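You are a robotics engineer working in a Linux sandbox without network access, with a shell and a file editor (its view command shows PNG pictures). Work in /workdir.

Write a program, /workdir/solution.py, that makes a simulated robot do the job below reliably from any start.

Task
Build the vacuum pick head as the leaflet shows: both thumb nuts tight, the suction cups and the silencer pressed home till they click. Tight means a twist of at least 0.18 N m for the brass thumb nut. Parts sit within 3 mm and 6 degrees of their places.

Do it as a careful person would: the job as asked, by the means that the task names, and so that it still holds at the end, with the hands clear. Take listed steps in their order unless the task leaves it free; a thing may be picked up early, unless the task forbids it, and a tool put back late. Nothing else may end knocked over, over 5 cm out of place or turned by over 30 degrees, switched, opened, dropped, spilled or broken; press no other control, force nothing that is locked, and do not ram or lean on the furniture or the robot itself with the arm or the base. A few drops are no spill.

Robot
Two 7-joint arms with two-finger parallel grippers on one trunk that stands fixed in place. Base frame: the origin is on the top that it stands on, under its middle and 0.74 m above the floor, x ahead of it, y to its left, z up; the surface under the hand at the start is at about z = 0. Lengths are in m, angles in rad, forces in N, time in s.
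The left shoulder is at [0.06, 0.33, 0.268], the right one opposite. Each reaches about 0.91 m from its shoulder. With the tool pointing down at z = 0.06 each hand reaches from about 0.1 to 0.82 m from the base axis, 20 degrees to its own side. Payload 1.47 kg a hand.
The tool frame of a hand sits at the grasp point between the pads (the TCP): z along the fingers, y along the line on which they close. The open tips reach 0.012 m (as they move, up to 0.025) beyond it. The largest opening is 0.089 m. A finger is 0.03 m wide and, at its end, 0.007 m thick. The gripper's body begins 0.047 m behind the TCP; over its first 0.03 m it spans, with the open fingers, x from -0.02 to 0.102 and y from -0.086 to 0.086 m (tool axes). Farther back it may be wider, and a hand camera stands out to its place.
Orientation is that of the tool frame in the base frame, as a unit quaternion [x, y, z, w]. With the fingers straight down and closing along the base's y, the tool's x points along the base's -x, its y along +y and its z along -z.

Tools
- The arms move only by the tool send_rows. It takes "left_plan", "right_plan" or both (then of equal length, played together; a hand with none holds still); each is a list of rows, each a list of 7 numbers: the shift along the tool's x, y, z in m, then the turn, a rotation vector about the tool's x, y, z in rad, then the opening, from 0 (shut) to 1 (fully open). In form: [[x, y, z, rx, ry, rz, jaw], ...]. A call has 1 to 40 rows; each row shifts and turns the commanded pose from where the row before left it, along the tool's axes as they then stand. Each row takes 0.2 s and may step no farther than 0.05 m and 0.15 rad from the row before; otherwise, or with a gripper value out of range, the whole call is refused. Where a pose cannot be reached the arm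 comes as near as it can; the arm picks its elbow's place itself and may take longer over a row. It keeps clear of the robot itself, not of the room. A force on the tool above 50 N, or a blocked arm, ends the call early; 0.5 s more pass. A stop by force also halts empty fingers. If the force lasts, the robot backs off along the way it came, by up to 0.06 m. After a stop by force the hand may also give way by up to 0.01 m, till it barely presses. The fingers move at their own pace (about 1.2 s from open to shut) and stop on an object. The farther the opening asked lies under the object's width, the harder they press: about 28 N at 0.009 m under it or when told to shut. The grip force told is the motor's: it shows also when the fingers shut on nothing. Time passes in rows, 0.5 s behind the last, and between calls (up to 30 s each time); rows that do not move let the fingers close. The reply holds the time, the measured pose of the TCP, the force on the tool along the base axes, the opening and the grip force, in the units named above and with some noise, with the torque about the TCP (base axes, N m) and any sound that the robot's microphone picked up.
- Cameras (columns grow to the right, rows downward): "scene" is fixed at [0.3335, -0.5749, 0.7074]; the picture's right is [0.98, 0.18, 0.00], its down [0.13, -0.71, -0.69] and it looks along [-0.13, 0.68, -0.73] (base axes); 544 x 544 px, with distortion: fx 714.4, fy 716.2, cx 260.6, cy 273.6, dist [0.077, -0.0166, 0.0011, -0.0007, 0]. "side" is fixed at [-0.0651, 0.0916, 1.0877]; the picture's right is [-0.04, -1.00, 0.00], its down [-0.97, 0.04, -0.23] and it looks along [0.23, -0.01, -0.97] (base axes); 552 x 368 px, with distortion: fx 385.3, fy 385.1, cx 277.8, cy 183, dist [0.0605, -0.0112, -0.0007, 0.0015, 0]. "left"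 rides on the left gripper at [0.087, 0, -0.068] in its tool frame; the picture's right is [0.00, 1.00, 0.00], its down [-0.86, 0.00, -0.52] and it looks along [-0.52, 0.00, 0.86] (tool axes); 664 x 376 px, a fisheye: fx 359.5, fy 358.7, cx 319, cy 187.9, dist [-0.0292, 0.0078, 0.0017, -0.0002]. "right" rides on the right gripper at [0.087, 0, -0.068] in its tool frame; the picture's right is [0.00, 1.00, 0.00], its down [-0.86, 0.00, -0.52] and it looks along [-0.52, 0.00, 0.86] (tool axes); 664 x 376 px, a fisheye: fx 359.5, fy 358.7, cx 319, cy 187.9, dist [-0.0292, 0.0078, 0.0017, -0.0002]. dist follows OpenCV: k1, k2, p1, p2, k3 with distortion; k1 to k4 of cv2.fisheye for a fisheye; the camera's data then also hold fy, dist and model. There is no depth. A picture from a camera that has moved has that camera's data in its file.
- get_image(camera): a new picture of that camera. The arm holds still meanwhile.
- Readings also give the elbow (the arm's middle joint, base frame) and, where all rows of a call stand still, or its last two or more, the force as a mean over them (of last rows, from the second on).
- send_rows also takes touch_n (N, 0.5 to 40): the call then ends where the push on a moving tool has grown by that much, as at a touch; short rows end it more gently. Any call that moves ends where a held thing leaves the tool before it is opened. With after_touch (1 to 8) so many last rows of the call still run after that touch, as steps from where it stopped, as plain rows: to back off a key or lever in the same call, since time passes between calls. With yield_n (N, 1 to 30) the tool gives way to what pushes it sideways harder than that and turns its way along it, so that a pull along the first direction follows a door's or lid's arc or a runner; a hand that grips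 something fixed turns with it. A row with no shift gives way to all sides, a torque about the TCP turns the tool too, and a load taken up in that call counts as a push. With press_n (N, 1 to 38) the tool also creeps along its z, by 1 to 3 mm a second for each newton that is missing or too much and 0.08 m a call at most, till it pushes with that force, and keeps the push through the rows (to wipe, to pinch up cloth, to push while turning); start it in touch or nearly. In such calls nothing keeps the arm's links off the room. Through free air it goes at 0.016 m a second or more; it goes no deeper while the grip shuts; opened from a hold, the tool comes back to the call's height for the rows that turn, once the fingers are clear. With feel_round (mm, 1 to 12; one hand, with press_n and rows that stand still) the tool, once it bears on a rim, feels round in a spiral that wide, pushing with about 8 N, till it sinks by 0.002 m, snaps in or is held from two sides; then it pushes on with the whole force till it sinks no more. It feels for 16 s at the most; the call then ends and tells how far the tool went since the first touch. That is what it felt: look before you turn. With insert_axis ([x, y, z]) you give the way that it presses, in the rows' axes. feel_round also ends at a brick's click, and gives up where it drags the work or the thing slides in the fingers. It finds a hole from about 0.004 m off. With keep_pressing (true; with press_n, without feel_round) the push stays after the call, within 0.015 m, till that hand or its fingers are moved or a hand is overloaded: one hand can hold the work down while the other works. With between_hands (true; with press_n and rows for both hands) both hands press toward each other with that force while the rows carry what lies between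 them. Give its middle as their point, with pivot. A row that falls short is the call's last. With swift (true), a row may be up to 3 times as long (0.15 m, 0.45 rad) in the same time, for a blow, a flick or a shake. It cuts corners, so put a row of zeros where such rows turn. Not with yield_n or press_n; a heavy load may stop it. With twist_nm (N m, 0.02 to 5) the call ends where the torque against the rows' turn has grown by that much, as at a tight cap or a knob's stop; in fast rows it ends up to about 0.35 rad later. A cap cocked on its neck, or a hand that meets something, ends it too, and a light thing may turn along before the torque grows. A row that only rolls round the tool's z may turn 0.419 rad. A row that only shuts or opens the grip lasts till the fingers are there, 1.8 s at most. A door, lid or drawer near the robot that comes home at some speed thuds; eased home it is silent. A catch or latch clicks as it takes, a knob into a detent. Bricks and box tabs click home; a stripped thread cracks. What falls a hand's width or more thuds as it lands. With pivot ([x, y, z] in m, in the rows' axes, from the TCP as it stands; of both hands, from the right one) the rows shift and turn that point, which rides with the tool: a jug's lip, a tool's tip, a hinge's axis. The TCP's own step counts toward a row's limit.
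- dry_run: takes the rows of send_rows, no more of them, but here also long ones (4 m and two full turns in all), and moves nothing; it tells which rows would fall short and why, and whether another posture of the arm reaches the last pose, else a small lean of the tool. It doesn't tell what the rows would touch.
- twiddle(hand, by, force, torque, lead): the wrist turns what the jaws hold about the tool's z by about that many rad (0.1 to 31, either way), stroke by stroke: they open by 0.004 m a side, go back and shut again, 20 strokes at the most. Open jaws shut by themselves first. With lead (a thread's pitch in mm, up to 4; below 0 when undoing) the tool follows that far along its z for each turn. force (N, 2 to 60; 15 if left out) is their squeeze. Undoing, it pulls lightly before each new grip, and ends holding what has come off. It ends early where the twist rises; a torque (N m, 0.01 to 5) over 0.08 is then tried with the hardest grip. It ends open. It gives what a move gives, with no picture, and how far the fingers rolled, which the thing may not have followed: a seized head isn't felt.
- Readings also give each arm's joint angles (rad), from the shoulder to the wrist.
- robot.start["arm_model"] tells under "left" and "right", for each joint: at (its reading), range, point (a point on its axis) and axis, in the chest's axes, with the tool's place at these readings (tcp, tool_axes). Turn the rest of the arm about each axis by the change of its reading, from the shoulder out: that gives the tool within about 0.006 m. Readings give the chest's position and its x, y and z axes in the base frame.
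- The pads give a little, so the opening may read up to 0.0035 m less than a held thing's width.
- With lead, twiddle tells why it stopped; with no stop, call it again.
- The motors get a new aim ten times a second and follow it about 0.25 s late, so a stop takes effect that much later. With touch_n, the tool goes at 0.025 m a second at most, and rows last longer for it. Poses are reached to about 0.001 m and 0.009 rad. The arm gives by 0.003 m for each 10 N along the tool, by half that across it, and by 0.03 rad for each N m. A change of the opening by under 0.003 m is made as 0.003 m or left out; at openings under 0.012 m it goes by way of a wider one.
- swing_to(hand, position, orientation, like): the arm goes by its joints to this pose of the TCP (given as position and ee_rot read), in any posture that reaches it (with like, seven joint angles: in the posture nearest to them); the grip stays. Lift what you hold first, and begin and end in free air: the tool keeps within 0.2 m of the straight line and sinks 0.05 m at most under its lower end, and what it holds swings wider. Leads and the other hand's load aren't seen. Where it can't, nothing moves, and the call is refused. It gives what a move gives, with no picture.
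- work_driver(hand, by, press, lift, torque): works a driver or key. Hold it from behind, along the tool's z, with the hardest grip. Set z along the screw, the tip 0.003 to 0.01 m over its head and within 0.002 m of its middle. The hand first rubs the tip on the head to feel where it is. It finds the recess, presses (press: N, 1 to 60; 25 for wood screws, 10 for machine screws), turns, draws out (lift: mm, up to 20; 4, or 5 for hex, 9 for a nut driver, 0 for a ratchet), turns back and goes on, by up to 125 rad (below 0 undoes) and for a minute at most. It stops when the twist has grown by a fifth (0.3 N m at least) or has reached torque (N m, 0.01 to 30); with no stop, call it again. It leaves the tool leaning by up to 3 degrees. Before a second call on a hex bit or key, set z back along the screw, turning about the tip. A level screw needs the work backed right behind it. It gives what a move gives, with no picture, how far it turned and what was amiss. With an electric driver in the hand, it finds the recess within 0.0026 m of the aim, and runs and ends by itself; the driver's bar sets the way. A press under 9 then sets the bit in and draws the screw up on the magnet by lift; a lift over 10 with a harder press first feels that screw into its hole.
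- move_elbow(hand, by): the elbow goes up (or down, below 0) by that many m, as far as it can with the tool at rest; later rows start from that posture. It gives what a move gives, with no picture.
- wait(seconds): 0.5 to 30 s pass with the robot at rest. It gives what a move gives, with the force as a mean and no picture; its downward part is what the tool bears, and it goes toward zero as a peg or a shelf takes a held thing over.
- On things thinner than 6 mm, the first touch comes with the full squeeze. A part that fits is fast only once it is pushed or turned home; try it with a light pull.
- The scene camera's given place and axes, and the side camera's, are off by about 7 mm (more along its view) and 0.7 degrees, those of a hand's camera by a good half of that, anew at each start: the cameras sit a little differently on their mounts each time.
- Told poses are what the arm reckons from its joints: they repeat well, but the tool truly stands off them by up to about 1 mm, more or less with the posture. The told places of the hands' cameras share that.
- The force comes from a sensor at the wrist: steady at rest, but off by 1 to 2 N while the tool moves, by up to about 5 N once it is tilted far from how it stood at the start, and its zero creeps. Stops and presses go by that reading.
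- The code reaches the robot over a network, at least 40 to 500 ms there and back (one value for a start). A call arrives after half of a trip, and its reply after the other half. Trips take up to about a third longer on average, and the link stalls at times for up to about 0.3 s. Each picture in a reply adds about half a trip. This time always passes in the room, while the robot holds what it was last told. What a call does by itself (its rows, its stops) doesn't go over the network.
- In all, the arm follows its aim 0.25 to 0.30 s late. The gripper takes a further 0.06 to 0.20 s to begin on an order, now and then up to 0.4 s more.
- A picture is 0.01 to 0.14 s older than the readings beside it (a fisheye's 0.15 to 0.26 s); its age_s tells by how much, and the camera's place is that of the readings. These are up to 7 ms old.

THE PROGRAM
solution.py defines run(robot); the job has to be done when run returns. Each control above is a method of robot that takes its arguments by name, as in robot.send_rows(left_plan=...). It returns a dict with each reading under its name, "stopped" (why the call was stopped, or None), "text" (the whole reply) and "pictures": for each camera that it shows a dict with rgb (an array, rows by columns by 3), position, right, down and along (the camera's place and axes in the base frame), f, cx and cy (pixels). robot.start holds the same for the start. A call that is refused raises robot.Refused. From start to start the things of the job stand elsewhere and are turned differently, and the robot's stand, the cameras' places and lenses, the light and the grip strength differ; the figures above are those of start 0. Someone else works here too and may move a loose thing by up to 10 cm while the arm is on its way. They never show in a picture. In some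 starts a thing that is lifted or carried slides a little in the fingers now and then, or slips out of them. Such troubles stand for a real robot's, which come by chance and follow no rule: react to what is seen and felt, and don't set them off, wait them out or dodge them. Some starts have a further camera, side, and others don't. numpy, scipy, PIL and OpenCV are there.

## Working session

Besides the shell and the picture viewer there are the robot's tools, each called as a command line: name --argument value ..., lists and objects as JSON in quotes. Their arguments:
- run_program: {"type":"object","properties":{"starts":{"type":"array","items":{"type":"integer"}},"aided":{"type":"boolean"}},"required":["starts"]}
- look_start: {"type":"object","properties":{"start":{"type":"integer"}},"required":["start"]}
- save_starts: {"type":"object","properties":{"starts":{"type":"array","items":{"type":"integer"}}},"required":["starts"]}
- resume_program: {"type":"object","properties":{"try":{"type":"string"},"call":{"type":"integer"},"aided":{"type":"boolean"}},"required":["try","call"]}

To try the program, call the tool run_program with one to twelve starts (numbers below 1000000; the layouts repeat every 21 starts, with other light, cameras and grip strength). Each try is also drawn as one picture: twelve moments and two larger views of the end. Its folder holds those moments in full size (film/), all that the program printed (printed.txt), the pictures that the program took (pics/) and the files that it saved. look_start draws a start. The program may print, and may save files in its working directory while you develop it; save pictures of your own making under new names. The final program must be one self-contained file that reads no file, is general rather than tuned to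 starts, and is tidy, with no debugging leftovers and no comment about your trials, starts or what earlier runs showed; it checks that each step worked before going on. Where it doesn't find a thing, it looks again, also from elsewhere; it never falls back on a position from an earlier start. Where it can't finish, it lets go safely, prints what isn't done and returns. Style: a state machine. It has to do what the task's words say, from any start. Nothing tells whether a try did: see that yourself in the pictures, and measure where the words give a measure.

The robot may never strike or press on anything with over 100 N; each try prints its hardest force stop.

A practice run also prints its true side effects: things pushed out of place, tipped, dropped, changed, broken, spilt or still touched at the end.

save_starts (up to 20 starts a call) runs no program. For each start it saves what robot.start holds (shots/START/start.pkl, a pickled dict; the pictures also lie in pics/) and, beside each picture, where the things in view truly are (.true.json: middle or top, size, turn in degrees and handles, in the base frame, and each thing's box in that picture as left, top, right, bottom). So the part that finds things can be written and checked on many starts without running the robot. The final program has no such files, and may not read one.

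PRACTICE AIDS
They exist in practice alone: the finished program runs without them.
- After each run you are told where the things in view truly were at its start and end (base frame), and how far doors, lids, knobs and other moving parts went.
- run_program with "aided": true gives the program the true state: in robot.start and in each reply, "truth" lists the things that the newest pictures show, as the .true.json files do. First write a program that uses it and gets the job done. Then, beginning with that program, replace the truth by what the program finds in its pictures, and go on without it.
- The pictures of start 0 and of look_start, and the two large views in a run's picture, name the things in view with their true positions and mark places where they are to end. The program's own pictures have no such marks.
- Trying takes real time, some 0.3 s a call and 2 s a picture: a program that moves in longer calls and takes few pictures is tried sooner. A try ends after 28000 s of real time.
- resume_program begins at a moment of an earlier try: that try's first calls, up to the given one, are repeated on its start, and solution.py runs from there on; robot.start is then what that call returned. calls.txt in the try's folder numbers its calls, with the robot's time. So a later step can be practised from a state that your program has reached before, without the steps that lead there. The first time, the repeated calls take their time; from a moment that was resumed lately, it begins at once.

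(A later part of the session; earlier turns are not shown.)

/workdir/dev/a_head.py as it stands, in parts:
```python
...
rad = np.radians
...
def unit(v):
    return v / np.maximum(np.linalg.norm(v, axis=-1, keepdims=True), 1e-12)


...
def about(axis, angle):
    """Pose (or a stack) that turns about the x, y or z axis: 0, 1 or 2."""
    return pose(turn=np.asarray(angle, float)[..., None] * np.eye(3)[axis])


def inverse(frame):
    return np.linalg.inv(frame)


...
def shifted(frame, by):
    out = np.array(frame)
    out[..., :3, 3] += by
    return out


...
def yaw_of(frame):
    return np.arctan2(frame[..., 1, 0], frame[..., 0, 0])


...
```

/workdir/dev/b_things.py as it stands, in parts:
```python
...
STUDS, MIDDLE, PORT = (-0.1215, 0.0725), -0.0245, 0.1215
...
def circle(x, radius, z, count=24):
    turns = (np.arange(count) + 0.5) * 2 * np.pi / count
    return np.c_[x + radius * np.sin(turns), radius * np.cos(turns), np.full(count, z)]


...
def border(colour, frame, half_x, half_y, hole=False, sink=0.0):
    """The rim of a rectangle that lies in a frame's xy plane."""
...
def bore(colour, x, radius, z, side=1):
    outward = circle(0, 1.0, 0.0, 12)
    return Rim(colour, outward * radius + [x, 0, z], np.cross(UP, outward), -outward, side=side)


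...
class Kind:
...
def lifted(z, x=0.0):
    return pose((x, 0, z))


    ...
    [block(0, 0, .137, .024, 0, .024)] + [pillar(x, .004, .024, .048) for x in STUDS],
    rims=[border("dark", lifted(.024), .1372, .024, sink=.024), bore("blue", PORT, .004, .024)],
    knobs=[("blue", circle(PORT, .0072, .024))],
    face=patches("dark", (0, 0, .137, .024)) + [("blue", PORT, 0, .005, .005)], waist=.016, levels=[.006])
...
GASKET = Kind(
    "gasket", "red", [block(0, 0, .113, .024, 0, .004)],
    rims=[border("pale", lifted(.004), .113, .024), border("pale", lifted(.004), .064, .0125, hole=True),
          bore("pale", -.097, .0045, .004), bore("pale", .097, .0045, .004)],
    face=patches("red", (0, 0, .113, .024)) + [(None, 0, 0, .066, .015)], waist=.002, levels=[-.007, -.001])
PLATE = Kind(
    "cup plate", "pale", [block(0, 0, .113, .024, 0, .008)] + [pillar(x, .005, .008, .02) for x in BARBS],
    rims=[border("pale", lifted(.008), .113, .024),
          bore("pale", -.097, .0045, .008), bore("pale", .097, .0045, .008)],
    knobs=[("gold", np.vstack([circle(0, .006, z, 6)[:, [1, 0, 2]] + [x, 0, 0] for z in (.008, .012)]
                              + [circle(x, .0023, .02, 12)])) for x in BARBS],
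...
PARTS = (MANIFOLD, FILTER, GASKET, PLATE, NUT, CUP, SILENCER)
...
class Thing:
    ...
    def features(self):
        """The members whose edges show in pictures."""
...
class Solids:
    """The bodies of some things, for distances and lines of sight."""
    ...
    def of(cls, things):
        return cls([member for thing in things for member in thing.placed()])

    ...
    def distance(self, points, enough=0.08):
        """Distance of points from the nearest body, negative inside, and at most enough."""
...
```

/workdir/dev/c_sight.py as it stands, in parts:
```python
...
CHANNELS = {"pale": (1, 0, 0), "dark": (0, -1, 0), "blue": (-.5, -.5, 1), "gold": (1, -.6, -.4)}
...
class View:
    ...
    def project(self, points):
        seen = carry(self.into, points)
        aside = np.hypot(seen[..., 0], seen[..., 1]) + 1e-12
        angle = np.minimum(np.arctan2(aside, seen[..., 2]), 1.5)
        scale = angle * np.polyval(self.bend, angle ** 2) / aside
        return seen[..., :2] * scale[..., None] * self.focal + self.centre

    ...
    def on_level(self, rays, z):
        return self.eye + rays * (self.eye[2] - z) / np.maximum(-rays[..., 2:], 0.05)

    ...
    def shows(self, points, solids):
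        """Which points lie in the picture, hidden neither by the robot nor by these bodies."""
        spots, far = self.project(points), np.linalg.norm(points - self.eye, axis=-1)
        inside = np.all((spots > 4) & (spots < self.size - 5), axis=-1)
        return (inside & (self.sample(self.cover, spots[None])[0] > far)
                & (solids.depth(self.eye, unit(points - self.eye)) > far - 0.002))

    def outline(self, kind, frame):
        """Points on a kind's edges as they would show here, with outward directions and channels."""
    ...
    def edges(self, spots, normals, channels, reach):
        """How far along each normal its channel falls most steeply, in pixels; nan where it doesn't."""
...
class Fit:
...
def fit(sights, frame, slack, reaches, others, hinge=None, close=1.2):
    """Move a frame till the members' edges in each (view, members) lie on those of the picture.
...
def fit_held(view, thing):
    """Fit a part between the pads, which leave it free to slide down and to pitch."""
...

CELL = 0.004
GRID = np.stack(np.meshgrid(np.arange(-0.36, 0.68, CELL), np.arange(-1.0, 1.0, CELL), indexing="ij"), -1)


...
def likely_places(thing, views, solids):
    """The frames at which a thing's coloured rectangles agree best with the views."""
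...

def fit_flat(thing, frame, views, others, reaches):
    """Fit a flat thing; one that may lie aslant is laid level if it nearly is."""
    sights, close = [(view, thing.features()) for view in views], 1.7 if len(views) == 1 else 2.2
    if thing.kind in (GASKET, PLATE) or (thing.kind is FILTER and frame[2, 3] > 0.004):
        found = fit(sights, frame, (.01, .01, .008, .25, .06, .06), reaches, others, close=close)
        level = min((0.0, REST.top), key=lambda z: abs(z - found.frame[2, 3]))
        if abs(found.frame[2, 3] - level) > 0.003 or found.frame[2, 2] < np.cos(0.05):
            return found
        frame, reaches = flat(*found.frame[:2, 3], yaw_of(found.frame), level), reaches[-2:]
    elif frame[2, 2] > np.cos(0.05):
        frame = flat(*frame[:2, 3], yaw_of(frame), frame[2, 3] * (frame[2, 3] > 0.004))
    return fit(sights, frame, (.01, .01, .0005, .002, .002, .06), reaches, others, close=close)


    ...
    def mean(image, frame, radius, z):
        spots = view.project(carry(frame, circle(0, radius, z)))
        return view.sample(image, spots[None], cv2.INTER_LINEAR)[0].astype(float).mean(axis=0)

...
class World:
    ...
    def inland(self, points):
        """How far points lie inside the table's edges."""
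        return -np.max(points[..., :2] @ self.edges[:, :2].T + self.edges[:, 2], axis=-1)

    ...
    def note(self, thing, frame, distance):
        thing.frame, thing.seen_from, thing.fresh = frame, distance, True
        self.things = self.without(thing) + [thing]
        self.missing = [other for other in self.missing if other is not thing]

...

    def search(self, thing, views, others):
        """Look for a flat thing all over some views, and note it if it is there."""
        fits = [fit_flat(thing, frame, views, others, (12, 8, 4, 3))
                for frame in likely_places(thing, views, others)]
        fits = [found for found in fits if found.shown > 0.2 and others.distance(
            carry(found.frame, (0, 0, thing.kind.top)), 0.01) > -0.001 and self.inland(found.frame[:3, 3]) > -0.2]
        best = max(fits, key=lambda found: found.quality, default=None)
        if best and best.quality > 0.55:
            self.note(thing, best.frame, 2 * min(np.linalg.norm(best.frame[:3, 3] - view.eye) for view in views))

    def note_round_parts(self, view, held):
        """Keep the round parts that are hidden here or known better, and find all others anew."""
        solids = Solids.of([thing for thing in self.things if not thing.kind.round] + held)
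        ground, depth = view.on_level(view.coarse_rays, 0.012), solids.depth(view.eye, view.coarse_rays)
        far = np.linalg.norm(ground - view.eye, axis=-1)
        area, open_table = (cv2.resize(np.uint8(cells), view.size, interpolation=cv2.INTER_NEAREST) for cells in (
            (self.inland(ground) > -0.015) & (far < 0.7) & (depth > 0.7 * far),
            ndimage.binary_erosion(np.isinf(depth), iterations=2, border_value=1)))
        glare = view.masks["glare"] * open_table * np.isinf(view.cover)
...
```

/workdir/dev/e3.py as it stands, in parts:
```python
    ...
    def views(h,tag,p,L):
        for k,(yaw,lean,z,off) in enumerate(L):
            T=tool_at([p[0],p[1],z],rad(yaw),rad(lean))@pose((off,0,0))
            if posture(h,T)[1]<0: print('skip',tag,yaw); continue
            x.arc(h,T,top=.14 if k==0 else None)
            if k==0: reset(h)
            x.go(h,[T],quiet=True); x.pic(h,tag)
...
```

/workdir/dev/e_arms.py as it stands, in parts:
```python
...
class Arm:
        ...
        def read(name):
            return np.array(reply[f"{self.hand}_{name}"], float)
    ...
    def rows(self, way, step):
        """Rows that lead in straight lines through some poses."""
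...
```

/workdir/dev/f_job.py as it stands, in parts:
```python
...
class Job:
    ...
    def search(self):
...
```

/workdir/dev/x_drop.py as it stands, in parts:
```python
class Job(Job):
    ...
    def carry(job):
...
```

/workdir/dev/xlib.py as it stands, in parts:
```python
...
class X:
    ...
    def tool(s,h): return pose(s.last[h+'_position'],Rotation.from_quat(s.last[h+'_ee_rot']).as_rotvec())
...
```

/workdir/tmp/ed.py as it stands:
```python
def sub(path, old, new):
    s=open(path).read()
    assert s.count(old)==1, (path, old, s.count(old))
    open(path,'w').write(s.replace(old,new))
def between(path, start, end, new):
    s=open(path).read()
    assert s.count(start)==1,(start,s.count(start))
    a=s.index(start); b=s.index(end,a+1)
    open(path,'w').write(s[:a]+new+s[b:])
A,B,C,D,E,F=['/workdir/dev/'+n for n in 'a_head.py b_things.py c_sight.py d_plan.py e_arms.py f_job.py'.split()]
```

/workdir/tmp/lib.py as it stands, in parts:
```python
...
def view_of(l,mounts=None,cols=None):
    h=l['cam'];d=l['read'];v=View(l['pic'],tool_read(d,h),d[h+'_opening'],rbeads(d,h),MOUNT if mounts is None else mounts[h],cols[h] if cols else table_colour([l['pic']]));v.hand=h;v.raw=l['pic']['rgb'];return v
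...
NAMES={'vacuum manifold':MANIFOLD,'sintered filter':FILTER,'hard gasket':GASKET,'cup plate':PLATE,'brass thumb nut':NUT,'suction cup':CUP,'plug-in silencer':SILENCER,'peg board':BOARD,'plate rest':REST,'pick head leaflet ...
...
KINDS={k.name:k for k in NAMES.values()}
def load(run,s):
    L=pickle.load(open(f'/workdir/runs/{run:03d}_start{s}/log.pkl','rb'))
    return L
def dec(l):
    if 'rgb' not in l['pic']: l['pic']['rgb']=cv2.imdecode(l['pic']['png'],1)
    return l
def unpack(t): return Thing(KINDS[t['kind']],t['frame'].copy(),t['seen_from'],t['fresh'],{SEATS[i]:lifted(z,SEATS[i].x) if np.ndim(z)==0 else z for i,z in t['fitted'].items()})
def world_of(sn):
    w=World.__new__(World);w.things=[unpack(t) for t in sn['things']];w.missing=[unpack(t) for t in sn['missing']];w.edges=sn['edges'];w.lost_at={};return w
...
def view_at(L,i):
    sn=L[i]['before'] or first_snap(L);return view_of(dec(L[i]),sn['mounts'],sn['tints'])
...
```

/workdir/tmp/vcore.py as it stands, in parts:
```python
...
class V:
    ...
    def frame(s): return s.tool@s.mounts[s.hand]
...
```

View /workdir/tmp/m.png

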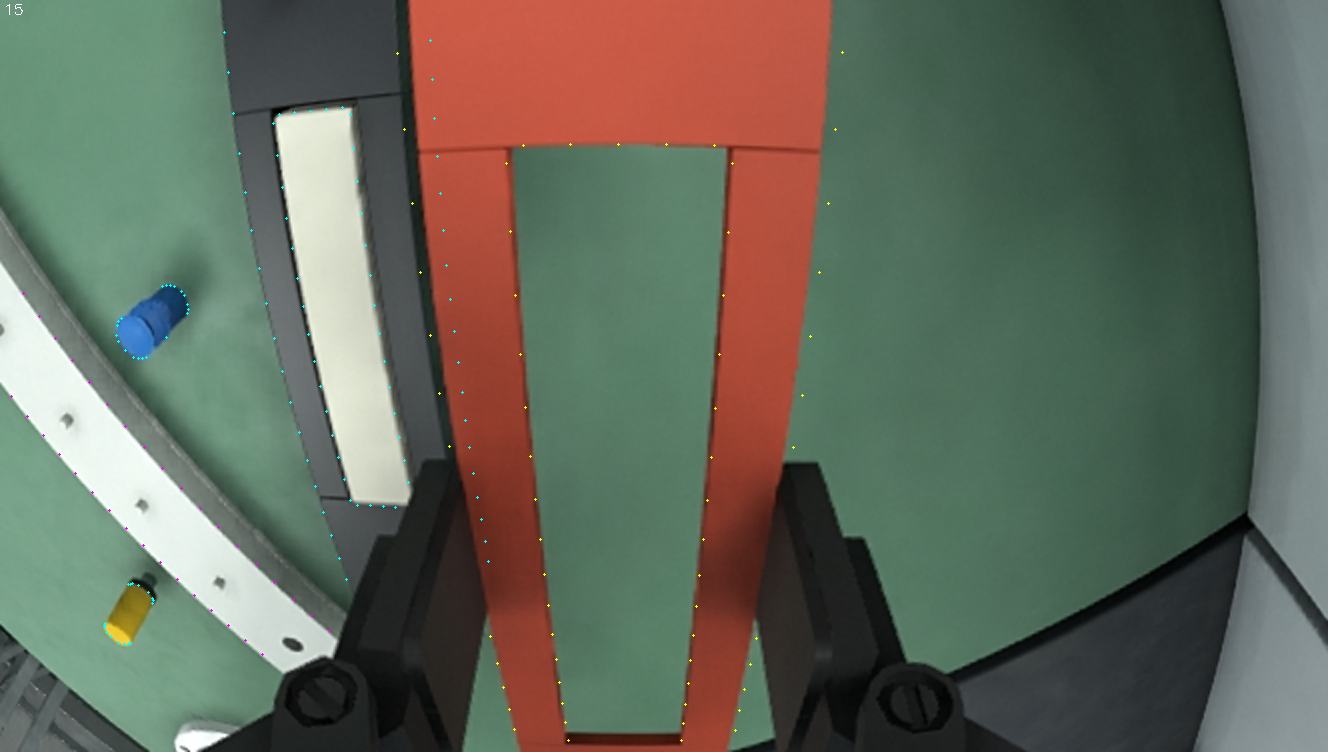

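```bash
cd /workdir/tmp; cat > t71.py <<'EOF'
import glob,re,numpy as np
for d in sorted(glob.glob('/workdir/runs/0[12][6-9]_start*')+glob.glob('/workdir/runs/02[0-3]_start*')):
    st=None;rows=[];kind=None
    def flush():
        if any(r[0] in(12,13,14,15) and not r[3] for r in rows[1:]):
            p0=rows[0][1];print(d[-12:],kind,' '.join((f"R" if r[0]>=12 and not r[3] else 'T' if r[3] else '')+'(%.1f %.1f %.1f|%.0f)'%(*(1e3*(r[1]-p0)),r[2][2]) for n,r in enumerate(rows[1:]) if r[0]>=12 or n==len(rows)-2 or rows[n+2][0]>=12))
    for l in open(d+'/trace.txt'):
        w=l.split()
        if len(w)<2: continue
        if w[1]=='errand': kind=w[3]
        if len(w)==2 and w[1].isupper():
            if st=='LAY_IN': flush()
            st=w[1];rows=[]
        elif st=='LAY_IN' and w[1]=='send_rows':
            b=re.findall(r'\[([^\]]+)\]',l);rows.append((int(w[3]),np.array(b[0].split(),float),np.array(b[1].split(','),float),'touch_n' in l))
EOF
python t71.py | cut -c1-330
```

```text
018_start105 gasket T(0.2 -0.6 -13.3|-1) (0.3 -0.8 -25.5|6) R(0.2 -0.6 -25.5|6) R(-0.3 0.1 -27.8|-1)
018_start105 cup T(-0.3 -0.3 -12.0|-2) (0.4 -0.7 -25.0|6) R(-0.1 -0.5 -25.3|5) R(0.3 0.8 -27.9|-2)
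018_start107 filter (0.1 0.0 -14.9|5) R(-1.1 0.5 -14.9|5) R(0.0 0.2 -14.9|6) R(0.0 0.2 -14.9|3) R(-1.2 0.1 -14.7|4) R(-1.4 0.6 -14.7|5)
018_start109 gasket T(-1.2 0.5 -23.6|0) (-0.9 0.7 -25.5|6) R(-1.0 0.6 -25.6|6) R(-1.3 0.3 -28.3|1)
018_start113 filter (0.3 -0.7 -14.9|7) R(-0.7 1.0 -15.7|2) R(0.4 1.0 -16.0|0)
018_start114 gasket T(0.2 0.4 -22.1|-0) (-0.3 0.2 -27.6|3) R(-0.7 0.4 -27.8|1)
018_start114 cup T(-0.3 0.3 -25.6|-2) (0.0 0.2 -25.7|6) R(-0.6 -0.2 -25.7|6) R(0.4 1.0 -28.4|-2)
018_start118 filter (0.6 0.6 -13.5|7) R(0.7 0.6 -13.5|6) R(0.8 1.1 -13.5|6) R(0.7 1.1 -13.6|6) R(-0.5 0.3 -13.4|7) R(-0.3 0.5 -13.4|7)
018_start121 filter (1.2 -0.4 -14.0|6) R(1.4 -0.6 -14.1|6) R(0.8 -0.9 -16.0|4) R(0.9 -0.9 -16.0|4) R(-0.2 -0.4 -16.3|5) R(-0.4 -0.5 -16.3|4)
018_start122 gasket T(0.4 0.1 -12.0|1) (0.5 0.1 -17.4|7) R(-1.3 0.9 -21.7|-1) (-0.2 0.3 -27.9|3) R(0.0 1.0 -29.1|3) R(0.0 1.1 -30.0|2)
018_start122 cup T(0.2 -1.0 -26.9|0) (-0.1 -0.5 -29.7|5) R(-1.5 -0.7 -32.1|1)
018_start124 filter (0.0 -0.8 -14.5|7) R(0.8 -1.5 -14.6|5) (0.8 -1.6 -14.6|9) R(0.2 -2.1 -14.6|9) R(0.4 -2.1 -14.6|9) R(0.7 -2.0 -14.6|9) R(0.7 -2.0 -14.6|9)
018_start124 gasket T(0.6 0.1 -24.9|0) (1.0 -0.4 -25.7|9) R(1.1 -0.4 -25.7|10) R(0.5 -1.6 -26.0|9) R(0.6 -1.5 -26.0|6) R(1.1 -1.0 -26.0|7) R(0.4 -1.1 -28.0|2)
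018_start124 cup T(-0.5 0.9 -14.1|-2) (-0.5 0.7 -26.1|6) R(-0.4 0.7 -26.2|6) R(-0.6 0.3 -26.3|7) R(0.0 -0.3 -29.3|-2)
s/020_start9 gasket T(-0.2 -0.1 -26.4|1) (-0.4 0.2 -28.9|5) R(-0.8 -0.6 -31.3|-0)
s/020_start9 cup T(-0.3 -0.3 -12.9|-2) (0.4 -0.6 -25.7|6) R(0.0 -0.6 -28.6|-2)
s/022_start9 gasket T(0.2 0.1 -13.6|0) (-0.2 -0.4 -28.2|5) R(-0.6 -0.2 -29.9|2)
023_start131 gasket T(0.1 -0.1 -26.4|0) (0.1 0.0 -28.0|5) R(-1.3 -0.4 -31.0|0)
023_start131 cup T(0.2 -0.6 -25.9|-2) (0.6 -0.3 -26.0|7) R(0.0 -0.4 -26.0|6) R(0.1 -0.4 -26.1|7) R(-1.1 0.1 -29.7|-2)
023_start132 gasket T(0.1 0.1 -20.0|-0) (-0.2 -0.5 -20.8|8) R(0.5 -1.0 -23.8|-1) T(0.3 -1.1 -27.7|-0)
023_start132 cup T(0.4 0.0 -13.1|-2) (-0.2 -0.5 -13.0|5) R(-0.6 -0.5 -15.6|-3) (-0.6 0.0 -27.7|-2)
023_start133 gasket T(0.1 -0.2 -25.2|-1) (0.4 -0.1 -27.3|5) R(0.8 -0.3 -27.8|5) R(1.5 -0.5 -27.7|5) R(1.3 -0.3 -27.7|5) R(0.7 0.4 -27.8|4) R(1.0 0.2 -28.0|7)
023_start133 cup T(-0.6 0.2 -26.0|-3) (-0.3 0.2 -28.4|2) R(0.1 1.0 -30.3|-3)
023_start136 gasket T(0.7 -0.5 -6.3|-0) (1.7 -0.1 -23.5|6) R(1.5 -0.1 -23.8|7) R(1.1 -0.5 -23.7|4) R(1.3 -0.3 -23.6|5) R(0.9 0.3 -23.7|6) R(1.4 0.2 -23.4|5)
023_start138 gasket T(0.1 0.4 -23.3|0) (0.8 0.3 -24.5|7) R(0.4 0.2 -24.6|7) R(0.1 0.6 -27.6|2)
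023_start138 cup T(0.1 0.7 -23.2|-3) (0.1 1.1 -26.4|4) R(-0.2 0.7 -29.4|-2)
023_start140 filter (0.0 -0.5 -15.1|2) R(0.4 0.5 -15.1|3) R(1.4 -0.4 -15.3|3) R(1.6 0.1 -15.1|3) R(-0.4 0.9 -15.3|4) R(0.6 0.7 -15.3|3)
023_start140 gasket T(0.4 0.1 -16.4|0) (0.1 -0.1 -24.3|2) R(0.6 1.4 -24.4|5) R(0.4 0.6 -24.9|4) R(0.9 1.1 -24.8|4) R(-0.2 0.9 -24.8|4) R(0.7 1.0 -24.6|4)
023_start140 cup T(0.5 0.1 -13.4|-3) (0.1 -0.5 -26.2|6) R(0.0 0.4 -26.2|5) R(0.7 0.2 -29.5|-3)
023_start141 filter (0.3 -0.2 -13.5|7) R(-0.3 -0.1 -15.0|3) R(-0.4 0.0 -15.0|5) R(0.1 -0.1 -15.0|5) R(-1.0 -0.4 -15.1|5) R(-1.1 -0.2 -15.1|5)
023_start141 gasket T(-0.3 -0.2 -13.6|0) (-0.1 -0.3 -20.1|7) R(-0.7 -0.4 -22.3|-0) T(-1.0 -0.2 -28.1|1)
023_start141 cup T(0.0 0.3 -25.3|-2) (0.5 -0.3 -28.1|2) R(0.0 0.4 -29.4|-2)
023_start143 filter (0.2 -0.4 -14.8|6) R(0.3 -0.4 -14.8|6) R(1.0 0.8 -14.7|5) (1.0 0.8 -14.7|8) R(1.0 0.8 -14.7|8) R(1.0 0.8 -14.7|8) R(0.8 0.8 -14.7|8)
023_start143 gasket T(-0.6 -0.5 -17.8|-1) (0.3 -0.2 -25.9|6) R(0.1 -0.2 -25.9|7) R(-0.7 1.6 -29.9|1)
023_start144 gasket T(0.0 0.0 -25.7|1) (0.3 -0.3 -28.0|4) R(1.0 -0.3 -28.9|4) R(0.2 0.2 -29.0|5) R(0.3 0.3 -29.1|4) R(0.3 0.2 -29.1|5) R(0.2 0.2 -29.1|3)
023_start144 cup T(0.6 -0.8 -25.6|1) (0.9 -1.3 -25.7|5) R(0.1 -0.4 -29.3|-2)
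023_start145 cup T(0.3 -0.3 -13.4|-2) (0.5 -0.3 -26.0|6) R(0.9 -0.4 -26.2|7) R(0.6 -1.1 -26.4|3) (0.8 -0.9 -26.4|6) R(0.6 -0.9 -29.9|-2)
028_start147 gasket T(0.0 -0.3 -24.4|0) (0.2 -0.4 -24.4|6) R(0.3 0.2 -24.7|7) R(0.1 -0.1 -27.4|-0)
028_start148 cup T(-0.7 -0.2 -25.7|-2) (0.8 -0.2 -28.1|2) R(0.4 0.3 -29.1|-2)
028_start149 filter (0.8 -0.5 -14.9|6) R(-0.6 -0.5 -16.9|3) R(-0.3 -0.6 -16.9|3) R(-0.5 -0.5 -16.9|1)
028_start149 gasket T(-0.4 -1.0 -25.6|0) (-0.4 -0.9 -25.7|6) R(-0.6 -0.2 -29.3|-0)
028_start149 cup T(0.0 0.0 -27.6|0) (-0.2 0.0 -28.3|2) R(-0.9 -0.3 -29.9|-2)
028_start151 filter (-0.5 0.1 -14.9|8) R(-0.6 0.0 -14.9|8) R(-0.6 1.3 -14.6|7) R(-0.3 1.2 -14.6|7) R(-0.3 0.2 -14.7|7) R(-0.5 0.3 -14.7|8)
028_start151 gasket T(0.1 0.1 -12.3|-0) (0.1 0.6 -24.9|7) R(0.3 0.7 -24.9|6) R(-0.1 0.8 -28.1|0)
028_start151 cup T(-0.2 -0.1 -25.0|-2) (0.0 -0.3 -25.4|7) R(-0.2 -0.5 -25.5|4) R(-0.3 0.4 -28.2|1) R(-1.1 0.3 -29.2|-3)
028_start152 gasket T(0.5 -0.1 -25.2|0) (1.0 0.2 -28.2|6) R(-0.2 0.0 -28.5|8) R(-0.1 0.1 -28.6|5) R(0.0 0.1 -28.6|5) R(-0.2 0.1 -28.5|5) R(-0.4 0.0 -28.5|6)
028_start152 cup T(0.2 0.4 -25.4|-2) (0.2 0.7 -25.5|4) R(0.0 0.5 -25.6|5) R(0.0 0.5 -25.7|4) R(-0.5 0.2 -29.3|-2)
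028_start153 gasket T(-0.2 0.5 -23.8|-0) (-0.1 0.3 -27.9|5) R(-0.3 0.3 -28.3|4) R(-1.0 -0.1 -28.4|4) R(-1.2 -0.3 -28.5|5) R(0.5 -0.1 -28.6|5) R(-0.3 -0.2 -28.5|5)
028_start153 cup T(0.8 -0.2 -13.1|-2) (0.2 -0.1 -27.5|3) R(0.8 -0.1 -29.9|-2)
028_start154 gasket T(-0.1 0.5 -7.0|-0) (0.0 0.5 -20.6|6) R(0.4 0.6 -21.5|5) (0.4 0.6 -22.1|6) R(1.3 -0.2 -22.8|4) (0.6 0.5 -23.4|6) R(1.1 0.1 -24.7|5) (1.0 0.1 -25.2|6) R(0.1 1.4 -25.5|5) (0.2 1.3 -25.6|8) R(0.9 0.7 -25.9|8)
028_start155 filter (0.2 0.0 -14.7|6) R(1.2 -1.0 -14.7|6) R(0.7 -1.2 -14.8|6) R(1.2 -1.0 -14.8|7) R(1.3 -0.7 -14.8|7) R(1.5 -0.7 -14.8|7)
028_start155 gasket T(-0.1 -0.5 -4.0|-1) (0.3 -0.9 -18.5|6) R(0.3 -0.9 -20.7|0) T(0.3 -0.7 -27.7|0)
028_start155 cup T(-0.6 0.0 -25.4|-2) (-0.3 -0.4 -27.5|2) R(-0.3 -0.4 -29.1|-2)
028_start157 gasket T(0.8 0.2 -24.9|-0) (1.0 0.1 -25.7|6) R(0.5 -0.1 -28.3|1)
028_start157 cup T(0.3 0.4 -25.1|-2) (0.7 0.7 -25.5|6) R(0.4 0.8 -28.0|-3)
028_start158 gasket T(0.3 -0.3 -7.2|-0) (0.5 -0.8 -10.4|7) R(2.0 -2.1 -10.4|5) (1.9 -2.0 -10.4|7) R(1.1 -3.7 -10.4|7) R(1.6 -3.6 -10.4|6) R(2.6 -2.5 -10.6|7) R(2.1 -3.0 -10.6|6)
```

```bash
cd /workdir/tmp; export OMP_NUM_THREADS=1; cat > t72.py <<'EOF'
# collect pictures with a held flat part + truth
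from lib import *
out=[]
for d in sorted(glob.glob('/workdir/runs/01[68]_start*')+glob.glob('/workdir/runs/02[38]_start*')):
    L=pickle.load(open(d+'/log.pkl','rb'))
    for i,l in enumerate(L):
        sn=l.get('before')
        if sn and sn['held'] and not KINDS[sn['held']['kind']].round:
            k=KINDS[sn['held']['kind']];tr=[t for t in l['truth'] or [] if NAMES.get(t['name']) is k]
            if tr: out.append((d[-12:],i,dict(l,after=None,truth=tr[0])))
pickle.dump(out,open('heldflat.pkl','wb'));print(len(out))
EOF
python t72.py
cat > t73.py <<'EOF'
from lib import *
D=pickle.load(open('heldflat.pkl','rb'))
if len(sys.argv)>1: exec(open(sys.argv[1]).read())
E={}
for name,i,l in D:
    sn=l['before'];v=view_of(dec(l),sn['mounts'],sn['tints']);del l['pic']['rgb'];t=unpack(sn['held']);t.frame=v.tool@sn['hold'];tr=l['truth']
    f=fit_held(v,t);F=f.frame if f.quality>.5 else t.frame
    c=carry(F,(0,0,tr['size'][2]/2));e=1e3*(c-tr['centre'])@about(2,yaw_of(F))[:3,:3];dt=np.degrees(np.arccos(min(F[2,2],1)))-tr['tilt']
    E.setdefault(t.kind.name,[]).append(np.r_[e,dt,f.quality])
    if abs(e[0])>1.6 or abs(e[2])>1.9 or abs(dt)>1.1 or f.quality<=.5: print(name,i,t.kind.name,e.round(1),round(dt,1),tr['tilt'],'q',round(f.quality,2))
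for k,e in E.items(): e=np.array(e);print(k,len(e),'mean',e.mean(0).round(2),'sd',e.std(0).round(2))
EOF
time python t73.py
```

```text
208
/016_start14 15 gasket [-0.3 -0.6  0.5] 2.3 0 q 0.7
s/016_start3 19 cup plate [53.7  0.1  2.6] -2.8 3 q 0.32
s/016_start6 10 manifold [-1.8 -0.2  0.8] 0.1 0 q 0.42
s/016_start7 18 gasket [-0.3  0.2 -1.7] -2.1 12 q 0.77
018_start105 9 manifold [-0.3 -0.1 -0.4] 0.1 0 q 0.0
018_start106 20 gasket [-0.6 -0.4  2.2] 2.3 0 q 0.79
018_start107 10 manifold [ 0.7  0.1 -0.7] 0.1 0 q 0.0
018_start109 9 manifold [-0.9 -0.2 -0.3] 0.0 0 q 0.0
018_start109 19 gasket [1.7 0.8 0.1] 1.3 0 q 0.75
018_start109 22 cup plate [-0.1 -0.3 -1.9] 0.2 0 q 0.55
018_start113 10 manifold [49.8  0.  17.8] -16.6 17 q 0.28
018_start113 16 gasket [-0.1 -0.5  2.8] 3.3 0 q 0.62
018_start114 9 manifold [ 0.7 -0.1 -0.4] 0.3 0 q 0.0
018_start114 19 gasket [0.5 0.  0. ] 1.8 0 q 0.66
018_start116 15 gasket [ 2.3 -0.2  1.6] 1.8 0 q 0.72
018_start118 15 gasket [-0.1  0.7  2. ] 2.3 0 q 0.78
023_start133 9 manifold [-0.4 -0.3 -0.4] 1.1 0 q 0.81
023_start135 18 gasket [ 0.7 -0.1  0.5] 1.7 0 q 0.64
023_start136 16 gasket [-0.7 -0.4  2.7] 3.4 0 q 0.67
023_start138 15 gasket [1.  0.5 0.4] 1.6 0 q 0.6
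023_start140 15 gasket [-0.3 -0.   3. ] 3.3 0 q 0.73
023_start143 9 manifold [-0.6  0.  -0.7] 0.0 0 q 0.0
023_start145 26 cup plate [ 1.6  0.  -1.1] 0.2 0 q 0.78
028_start148 15 gasket [-0.5  0.5  2.8] 3.0 0 q 0.8
028_start149 9 manifold [-1.3 -0.3 -0.4] 0.1 0 q 0.0
028_start152 15 filter [ 0.1 -0.4 -0.1] 0.2 0 q 0.49
028_start153 9 manifold [-0.   0.4 -0.9] 0.3 0 q 0.0
028_start154 15 gasket [-1.  -0.3  1.7] 2.5 0 q 0.61
028_start155 9 manifold [ 0.   0.6 -2. ] -0.5 1 q 0.81
028_start155 24 gasket [ 0.2 -0.5  3. ] 3.4 0 q 0.68
028_start158 12 filter [ 1.9  0.3 -0.2] 3.2 0 q 0.81
028_start158 15 gasket [0.1 0.1 1.7] 2.0 0 q 0.67
manifold 44 mean [ 0.99  0.04 -0.2  -0.07  0.66] sd [7.46 0.41 2.81 2.54 0.32]
filter 50 mean [-0.18 -0.05 -0.61  0.35  0.9 ] sd [0.65 0.41 0.47 0.46 0.11]
gasket 47 mean [-0.21  0.04  0.15  0.9   0.71] sd [0.77 0.42 1.29 1.2  0.07]
cup plate 67 mean [ 0.41 -0.1  -0.83  0.1   0.82] sd [6.6  0.44 0.63 0.46 0.1 ]
real	0m19.182s
user	0m18.881s
sys	0m0.076s
```

```bash
cd /workdir/tmp; export OMP_NUM_THREADS=1; cat > v1.py <<'EOF'
CHANNELS["red"]=(.4,-1,0)
GASKET.rims=[border("red", lifted(.004), .113, .024, sink=.004), border("red", lifted(.004), .064, .0125, hole=True, sink=.004),
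          bore("red", -.097, .0045, .004), bore("red", .097, .0045, .004)]
D=[d for d in D if d[2]['before']['held']['kind']=='gasket']
EOF
python t73.py v1.py; cat t35.py
```

```text
/016_start17 59 gasket [ 1.1 -0.1  2. ] -3.0 5 q 0.75
/016_start18 15 gasket [-0.4 -0.8  1.9] 1.3 0 q 0.67
s/016_start6 16 gasket [ 0.1 -0.2  2.9] 1.9 0 q 0.82
s/016_start7 18 gasket [-1.1  0.2 -1.6] -2.1 12 q 0.69
018_start106 20 gasket [-0.6 -0.1  2.8] 2.4 0 q 0.75
018_start107 16 gasket [-1.   0.5  5.2] -3.8 4 q 0.44
018_start109 19 gasket [2.3 0.7 0.5] 1.7 0 q 0.72
018_start114 19 gasket [ 0.1 -0.2  2.8] 2.7 0 q 0.72
018_start116 15 gasket [ 0.9 -0.2  2.6] 3.1 0 q 0.72
018_start118 15 gasket [-0.2  0.5  2.8] 2.1 0 q 0.79
018_start121 20 gasket [0.  0.2 1.5] 2.3 0 q 0.79
023_start132 15 gasket [ 1.4 -0.1  2.4] 2.1 0 q 0.76
023_start133 17 gasket [-0.2  0.2  2.5] 2.5 0 q 0.63
023_start138 15 gasket [1.  0.4 1.9] 3.0 0 q 0.65
023_start140 15 gasket [1.7 0.2 1.6] 3.0 0 q 0.73
023_start141 12 gasket [-1.6  0.6 -1. ] 0.1 0 q 0.66
023_start145 23 gasket [-0.9 -0.5  1.4] 1.4 0 q 0.77
028_start148 15 gasket [-0.5  0.7  2.2] 2.1 0 q 0.75
028_start152 19 gasket [-2.2 -0.7  1.6] 3.2 0 q 0.76
028_start153 15 gasket [-0.9  0.9  1.3] 2.1 0 q 0.73
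028_start154 15 gasket [-0.8 -0.3  2.3] 2.1 0 q 0.73
028_start156 18 gasket [0.3 0.5 2.7] 2.3 0 q 0.72
028_start157 19 gasket [1.7 0.1 1.4] 3.0 0 q 0.73
028_start158 15 gasket [0.  0.2 2.3] 1.9 0 q 0.76
gasket 47 mean [-0.08  0.04  0.95  0.92  0.72] sd [0.89 0.44 1.44 1.49 0.06]
# replay World.look on each logged picture from its 'before' state; report fresh things that disagree with truth, and near things that are not fresh
from lib import *
def check(w,v,l):
    o=[]
    for t in w.things:
        if not t.fresh: continue
        c=[x for x in l['truth'] if NAMES.get(x['name']) is t.kind]
        mid=carry(t.frame,(0,0,{MANIFOLD:.024,PLATE:.01,BOARD:.0105,REST:.007,EASEL:.133}.get(t.kind,t.kind.top/2)))
        far=np.linalg.norm(mid-v.eye);x=min(c,key=lambda x:np.linalg.norm(mid-x['centre']),default=None)
        if x is None or np.linalg.norm(mid-x['centre'])>.03:
            if t.kind.round or x is not None: o.append('FALSE '+brief(t))
            continue
        e=mid-x['centre'];dt=np.degrees(np.arccos(np.clip(t.frame[2,2],-1,1)))-x['tilt']
        if np.linalg.norm(e)>max(.0025,.014*far) and t.kind is not EASEL or abs(dt)>8 and far<.3: o.append(f"{t.kind.name[:8]}@{far:.2f} e{(e*1e3).round().astype(int).tolist()} t{dt:.0f}/{x['tilt']}")
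    return o
for a in sys.argv[2:]:
    s,*r=a.split(':');L=load(int(sys.argv[1]),s);n=0;t0=time.time()
    for i,l in enumerate(L):
        sn=l['before']
        if not sn or (r and str(i) not in r[0].split(',')): continue
        v=view_at(L,i);w=world_of(sn);held=[]
        if sn['held']:
            held=[unpack(sn['held'])];held[0].frame=v.tool@((l.get('after') or sn)['hold'])
        w.look(v,held);o=check(w,v,l);n+=1
        for t in w.things:
            far=np.linalg.norm(t.middle-v.eye)
            if not t.fresh and far<.24 and t.kind in PARTS and v.shows(carry(t.frame,[(0,0,t.kind.top)]),Solids.of(held)).all(): o.append('stale '+brief(t))
        if o or r: print(s,i,*o,*([brief(t) for t in w.things if t.fresh] if r else []))
        l['pic'].pop('rgb')
    print(s,n,'pictures',f'{(time.time()-t0)/n:.2f}s')
```

```bash
cd /workdir/tmp; export OMP_NUM_THREADS=1; cat > t74.py <<'EOF'
from lib import *
D=pickle.load(open('heldflat.pkl','rb'))
if len(sys.argv)>1: exec(open(sys.argv[1]).read())
R={};Z=[]
for name,i,l in D:
    sn=l['before']
    if sn['held']['kind']!='gasket' or l['truth']['tilt']: continue
    v=view_of(dec(l),sn['mounts'],sn['tints']);del l['pic']['rgb'];t=unpack(sn['held']);t.frame=v.tool@sn['hold'];tr=l['truth']
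    F=t.frame.copy();F[2,3]=tr['centre'][2]-.002
    hinge = shifted(about(2, np.arctan2(-v.tool[0, 1], v.tool[1, 1])), v.tool[:3, 3])
    f=fit([(v,t.features())],F,(.0015,.0005,.001,0,0,.005),(10,6,3,2),Solids([]),hinge,close=1.8);F=f.frame
    p,n,c=v.outline(GASKET,F);ok=v.shows(p,Solids([]));r=v.edges(v.project(p),n,c,8);mm=r*np.linalg.norm(p-v.eye,axis=1)/360*1e3
    loc=carry(inverse(F),p);e=carry(inverse(F),v.eye);s=np.sign(e[0]);x=loc[:,0]*s;y=np.abs(loc[:,1])
    G={'outer near':(y>.023)&(x>.02),'outer far':(y>.023)&(x<0),'win near':(abs(y-.0125)<1e-4)&(x>.02)&(x<.063),'win far':(abs(y-.0125)<1e-4)&(x<0)&(x>-.063),'end near':abs(x-.064)<1e-4,'end far':abs(x+.064)<1e-4,'tip':x<-.11}
    for g,m in G.items():
        if (m&ok).any(): R.setdefault(g,[]).append((np.nanmedian(mm[m&ok]),np.nanmedian(r[m&ok])))
    Z.append((1e3*(F[2,3]+.002-tr['centre'][2]),f.quality))
for g,r in R.items(): r=np.array(r);print(g,len(r),'mm',np.nanmean(r[:,0]).round(2),np.nanstd(r[:,0]).round(2),'px',np.nanmean(r[:,1]).round(2),np.nanstd(r[:,1]).round(2))
print(np.mean(Z,0),np.std(Z,0))
EOF
python t74.py 2>/dev/null; python t74.py v1.py 2>/dev/null
```

```text
outer near 42 mm -0.09 0.17 px -0.39 0.92
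outer far 42 mm -0.0 0.28 px 0.01 0.66
win near 42 mm -0.56 0.11 px -2.16 0.45
win far 42 mm -0.58 0.22 px -1.46 0.57
end near 41 mm -0.01 0.12 px -0.04 0.53
end far 17 mm 0.2 0.38 px 0.4 0.79
tip 10 mm 0.15 0.24 px 0.26 0.4
[-0.47159092  0.63434472] [0.45813277 0.10406462]
outer near 42 mm -0.03 0.15 px -0.13 0.67
outer far 42 mm -0.17 0.22 px -0.38 0.51
win near 42 mm -0.58 0.16 px -2.15 0.59
win far 42 mm -0.55 0.14 px -1.34 0.35
end near 41 mm 0.01 0.02 px 0.02 0.09
end far 25 mm 0.04 0.55 px 0.07 1.11
tip 8 mm 0.12 0.51 px 0.21 0.82
[-0.14099759  0.66712028] [0.50271239 0.07102438]
```

```bash
cd /workdir/tmp; export OMP_NUM_THREADS=1; sed -i 's/\.064, \.0125/.064, .0131/' v1.py; cat > v2.py <<'EOF'
GASKET.rims=[border("pale", lifted(.004), .113, .024), border("pale", lifted(.004), .064, .0131, hole=True),
          bore("pale", -.097, .0045, .004), bore("pale", .097, .0045, .004)]
D=[d for d in D if d[2]['before']['held']['kind']=='gasket']
EOF
python t73.py v1.py; python t73.py v2.py
```

```text
/016_start17 59 gasket [-1.  -0.   3.6] -4.9 5 q 0.49
s/016_start7 18 gasket [-0.4 -0.  -1.2] -2.1 12 q 0.69
018_start109 19 gasket [-0.6  0.6 -1.9] 0.4 0 q 0.97
023_start141 12 gasket [-1.6  0.6 -1. ] 0.1 0 q 0.78
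gasket 47 mean [-0.29  0.02 -0.39  0.07  0.89] sd [0.57 0.44 0.75 0.83 0.1 ]
s/016_start7 18 gasket [-0.4  0.1 -1.7] -2.1 12 q 0.96
023_start144 15 gasket [-1.6 -0.1 -1.8] 0.1 0 q 0.82
gasket 47 mean [-0.32  0.01 -0.64  0.19  0.87] sd [0.61 0.43 0.53 0.42 0.09]
```

```bash
cd /workdir/tmp; export OMP_NUM_THREADS=1; cat > e9.py <<'EOF'
from ed import *
sub(B,"border(\"pale\", lifted(.004), .064, .0125, hole=True)","border(\"pale\", lifted(.004), .064, .0131, hole=True)")
EOF
python e9.py; cat > t75.py <<'EOF'
# residuals (mm, outward positive) per rim and side, for fresh flat things near the camera
from lib import *
R={}
for d in sorted(glob.glob('/workdir/runs/028_start*')):
    L=pickle.load(open(d+'/log.pkl','rb'))
    for i,l in enumerate(L):
        sn=l.get('after')
        if not sn: continue
        w=world_of(sn);held=[unpack(sn['held'])] if sn['held'] else [];v=None
        for t in w.things+held:
            if t.kind.round or not t.fresh or t.kind not in PARTS: continue
            v=v or view_at(L,i)
            if np.linalg.norm(t.middle-v.eye)>.23: continue
            mem=t.features();others=Solids.of([x for x in w.things+held if x is not t])
            for n,(k,pl) in enumerate(mem):
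                F=t.frame@pl;hid=others+Solids([(kk,t.frame@p) for kk,p in mem[n+1:]])
                for j,part in enumerate([Kind('x','pale',[],[r]) for r in k.rims]+[Kind('x','pale',[],[],[kn]) for kn in k.knobs]):
                    try: p,nn,c=v.outline(part,F)
                    except ValueError: continue
                    ok=v.shows(p,hid);r=v.edges(v.project(p),nn,c,5);mm=r*np.linalg.norm(p-v.eye,axis=1)/360*1e3
                    groups={'':ok}
                    if part.rims and len(p)>12: a=abs(part.rims[0].along[:,0])>.5;groups={'side':ok&a,'end':ok&~a}
                    for g,m in groups.items():
                        if m.sum()>2: R.setdefault((k.name,'held' if t in held else 'on' if n else 'loose',j if j<5 else 5,g),[]).append(np.nanmedian(mm[m]))
        l['pic'].pop('rgb',None)
for g,r in sorted(R.items()): print(*g,len(r),np.nanmedian(r).round(2),np.nanstd(r).round(2))
EOF
python t75.py 2>/dev/null
```

```text
cup plate held 0 end 5 0.46 0.57
cup plate held 0 side 13 -0.03 0.09
cup plate held 1  2 0.11 0.01
cup plate held 2  3 0.03 0.14
cup plate held 3  12 0.04 0.36
cup plate held 4  13 0.02 0.12
cup plate held 5  39 0.07 0.11
cup plate loose 0 end 23 -0.03 0.24
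cup plate loose 0 side 25 -0.02 0.16
cup plate loose 1  16 -0.0 0.18
cup plate loose 2  11 0.0 0.14
cup plate loose 3  20 -0.24 0.36
cup plate loose 4  21 -0.15 0.17
cup plate loose 5  64 -0.1 0.26
cup plate on 0 end 46 -0.32 0.4
cup plate on 0 side 108 -0.12 0.16
cup plate on 1  12 -0.48 0.66
cup plate on 2  11 -0.69 0.26
cup plate on 3  31 -0.02 0.31
cup plate on 4  41 -0.08 0.23
cup plate on 5  188 -0.05 0.21
filter held 0 end 13 0.01 0.03
filter held 0 side 13 -0.03 0.04
filter loose 0 end 23 -0.1 0.15
filter loose 0 side 23 -0.02 0.07
filter on 0 end 45 -0.35 0.24
filter on 0 side 45 -0.14 0.18
gasket held 0 end 2 0.09 0.11
gasket held 0 side 12 -0.02 0.2
gasket held 1 end 12 -0.01 0.05
gasket held 1 side 12 0.03 0.19
gasket held 2  1 -0.06 0.0
gasket loose 0 end 16 -0.02 0.17
gasket loose 0 side 16 -0.06 0.05
gasket loose 1 end 15 0.06 0.11
gasket loose 1 side 15 0.18 0.42
gasket loose 2  11 -0.02 0.13
gasket loose 3  5 0.01 0.07
gasket on 0 end 14 -0.2 0.35
gasket on 0 side 19 -0.08 0.13
gasket on 1 end 19 0.2 0.22
gasket on 1 side 19 0.13 0.09
gasket on 2  10 -0.35 0.23
gasket on 3  8 -0.48 0.17
manifold held 0 side 10 -0.07 0.06
manifold loose 0 end 91 -0.08 0.4
manifold loose 0 side 130 -0.13 0.31
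manifold loose 1  70 0.49 0.37
manifold loose 2  77 0.35 0.2
pocket held 0 end 10 -0.01 0.08
pocket held 0 side 10 -0.16 0.08
pocket on 0 end 42 0.02 0.19
pocket on 0 side 42 -0.03 0.19
silencer on 0  4 0.08 0.1
studs held 1  3 0.11 0.06
studs on 0  28 0.06 0.32
studs on 1  46 0.04 0.16
suction cup on 0  156 -0.06 0.12
thumb nut on 0  85 -0.03 0.25
thumb nut on 2  94 0.1 0.23
```

```bash
cd /workdir/tmp; export OMP_NUM_THREADS=1; cat > e9.py <<'EOF'
from ed import *
sub(B,'bore("blue", PORT, .004, .024)]','bore("blue", PORT, .0035, .024)]')
sub(B,'circle(PORT, .0072, .024)','circle(PORT, .0075, .024)')
between(C,'''    def search(self, thing, views, others):''','''    def note_round_parts''','''    def search(self, thing, views, others):
        """Look for a flat thing all over some views, lying or else leaning, and note it if it is there."""
        def best_from(frames):
            fits = [fit_flat(thing, frame, views, others, (12, 8, 4, 3)) for frame in frames]
            return max((found for found in fits if found.shown > 0.2 and self.inland(found.frame[:3, 3]) > -0.2
                        and others.distance(carry(found.frame, (0, 0, thing.kind.top)), 0.01) > -0.001),
                       key=lambda found: found.quality, default=Fit(thing.frame, 0.0, 0.0, 0.0))

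        places = likely_places(thing, views, others)
        best = best_from(places)
        if best.quality < 0.7 and thing.kind in (GASKET, PLATE) and len(views) == 1:
            other = best_from(leaning(thing.kind, frame, roll, views[0]) for frame in places[:2] for roll in ROLLS)
            best = other if other.quality > best.quality + 0.05 else best
        if best.quality > 0.55:
            self.note(thing, best.frame, 2 * min(np.linalg.norm(best.frame[:3, 3] - view.eye) for view in views))

''')
sub(C,'''def fit_flat(thing, frame, views, others, reaches):''','''def leaning(kind, frame, roll, view):
    """The frame of a flat thing that stands on one long edge, where a view shows it as if it had this frame."""
    top = carry(frame, (0, 0, kind.top))
    middle = view.on_level(unit(top - view.eye), kind.width / 2 * abs(np.sin(roll)) + kind.top * np.cos(roll))
    return shifted(about(2, yaw_of(frame)) @ about(0, roll) @ lifted(-kind.top), middle)


def fit_flat(thing, frame, views, others, reaches):''')
sub(C,'''CELL = 0.004
''','''CELL = 0.004
ROLLS = rad([25, -25, 45, -45, 65, -65])  # at which a fallen part may lean on something
''')
EOF
cat ed.py; python e9.py; python t35.py 28 158:16,17,18,19,20,25,30,40
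```

```text
def sub(path, old, new):
    s=open(path).read()
    assert s.count(old)==1, (path, old, s.count(old))
    open(path,'w').write(s.replace(old,new))
def between(path, start, end, new):
    s=open(path).read()
    assert s.count(start)==1,(start,s.count(start))
    a=s.index(start); b=s.index(end,a+1)
    open(path,'w').write(s[:a]+new+s[b:])
A,B,C,D,E,F=['/workdir/dev/'+n for n in 'a_head.py b_things.py c_sight.py d_plan.py e_arms.py f_job.py'.split()]
158 16 peg boar[231, -111, 8]* manifold[381, -100, 12]* thumb nu[80, 53, 8]* suction [224, -6, 28]* suction [84, -47, 12]* suction [346, 59, 12]*
158 17 gasket@0.27 e[2, 5, -6] t-5/42 peg boar[231, -110, 8]* manifold[381, -100, 12]* gasket[312, -82, 12]* thumb nu[309, 106, 8]* suction [224, -5, 28]* suction [84, -46, 13]* suction [79, 52, 29]* suction [347, 60, 13]*
158 18 gasket[310, -86, 16]* thumb nu[309, 107, 8]* suction [347, 60, 13]*
158 19 peg boar[230, -111, 8]* manifold[381, -100, 12]* gasket[309, -86, 17]* thumb nu[309, 106, 8]* suction [224, -6, 28]* suction [84, -46, 13]* suction [346, 60, 13]* suction [79, 52, 28]*
158 20 manifold[379, -99, 12]* thumb nu[309, 106, 8]* suction [346, 60, 12]*
158 25
158 30
158 40 suction [222, -6, 28]*
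158 8 pictures 0.48s
```

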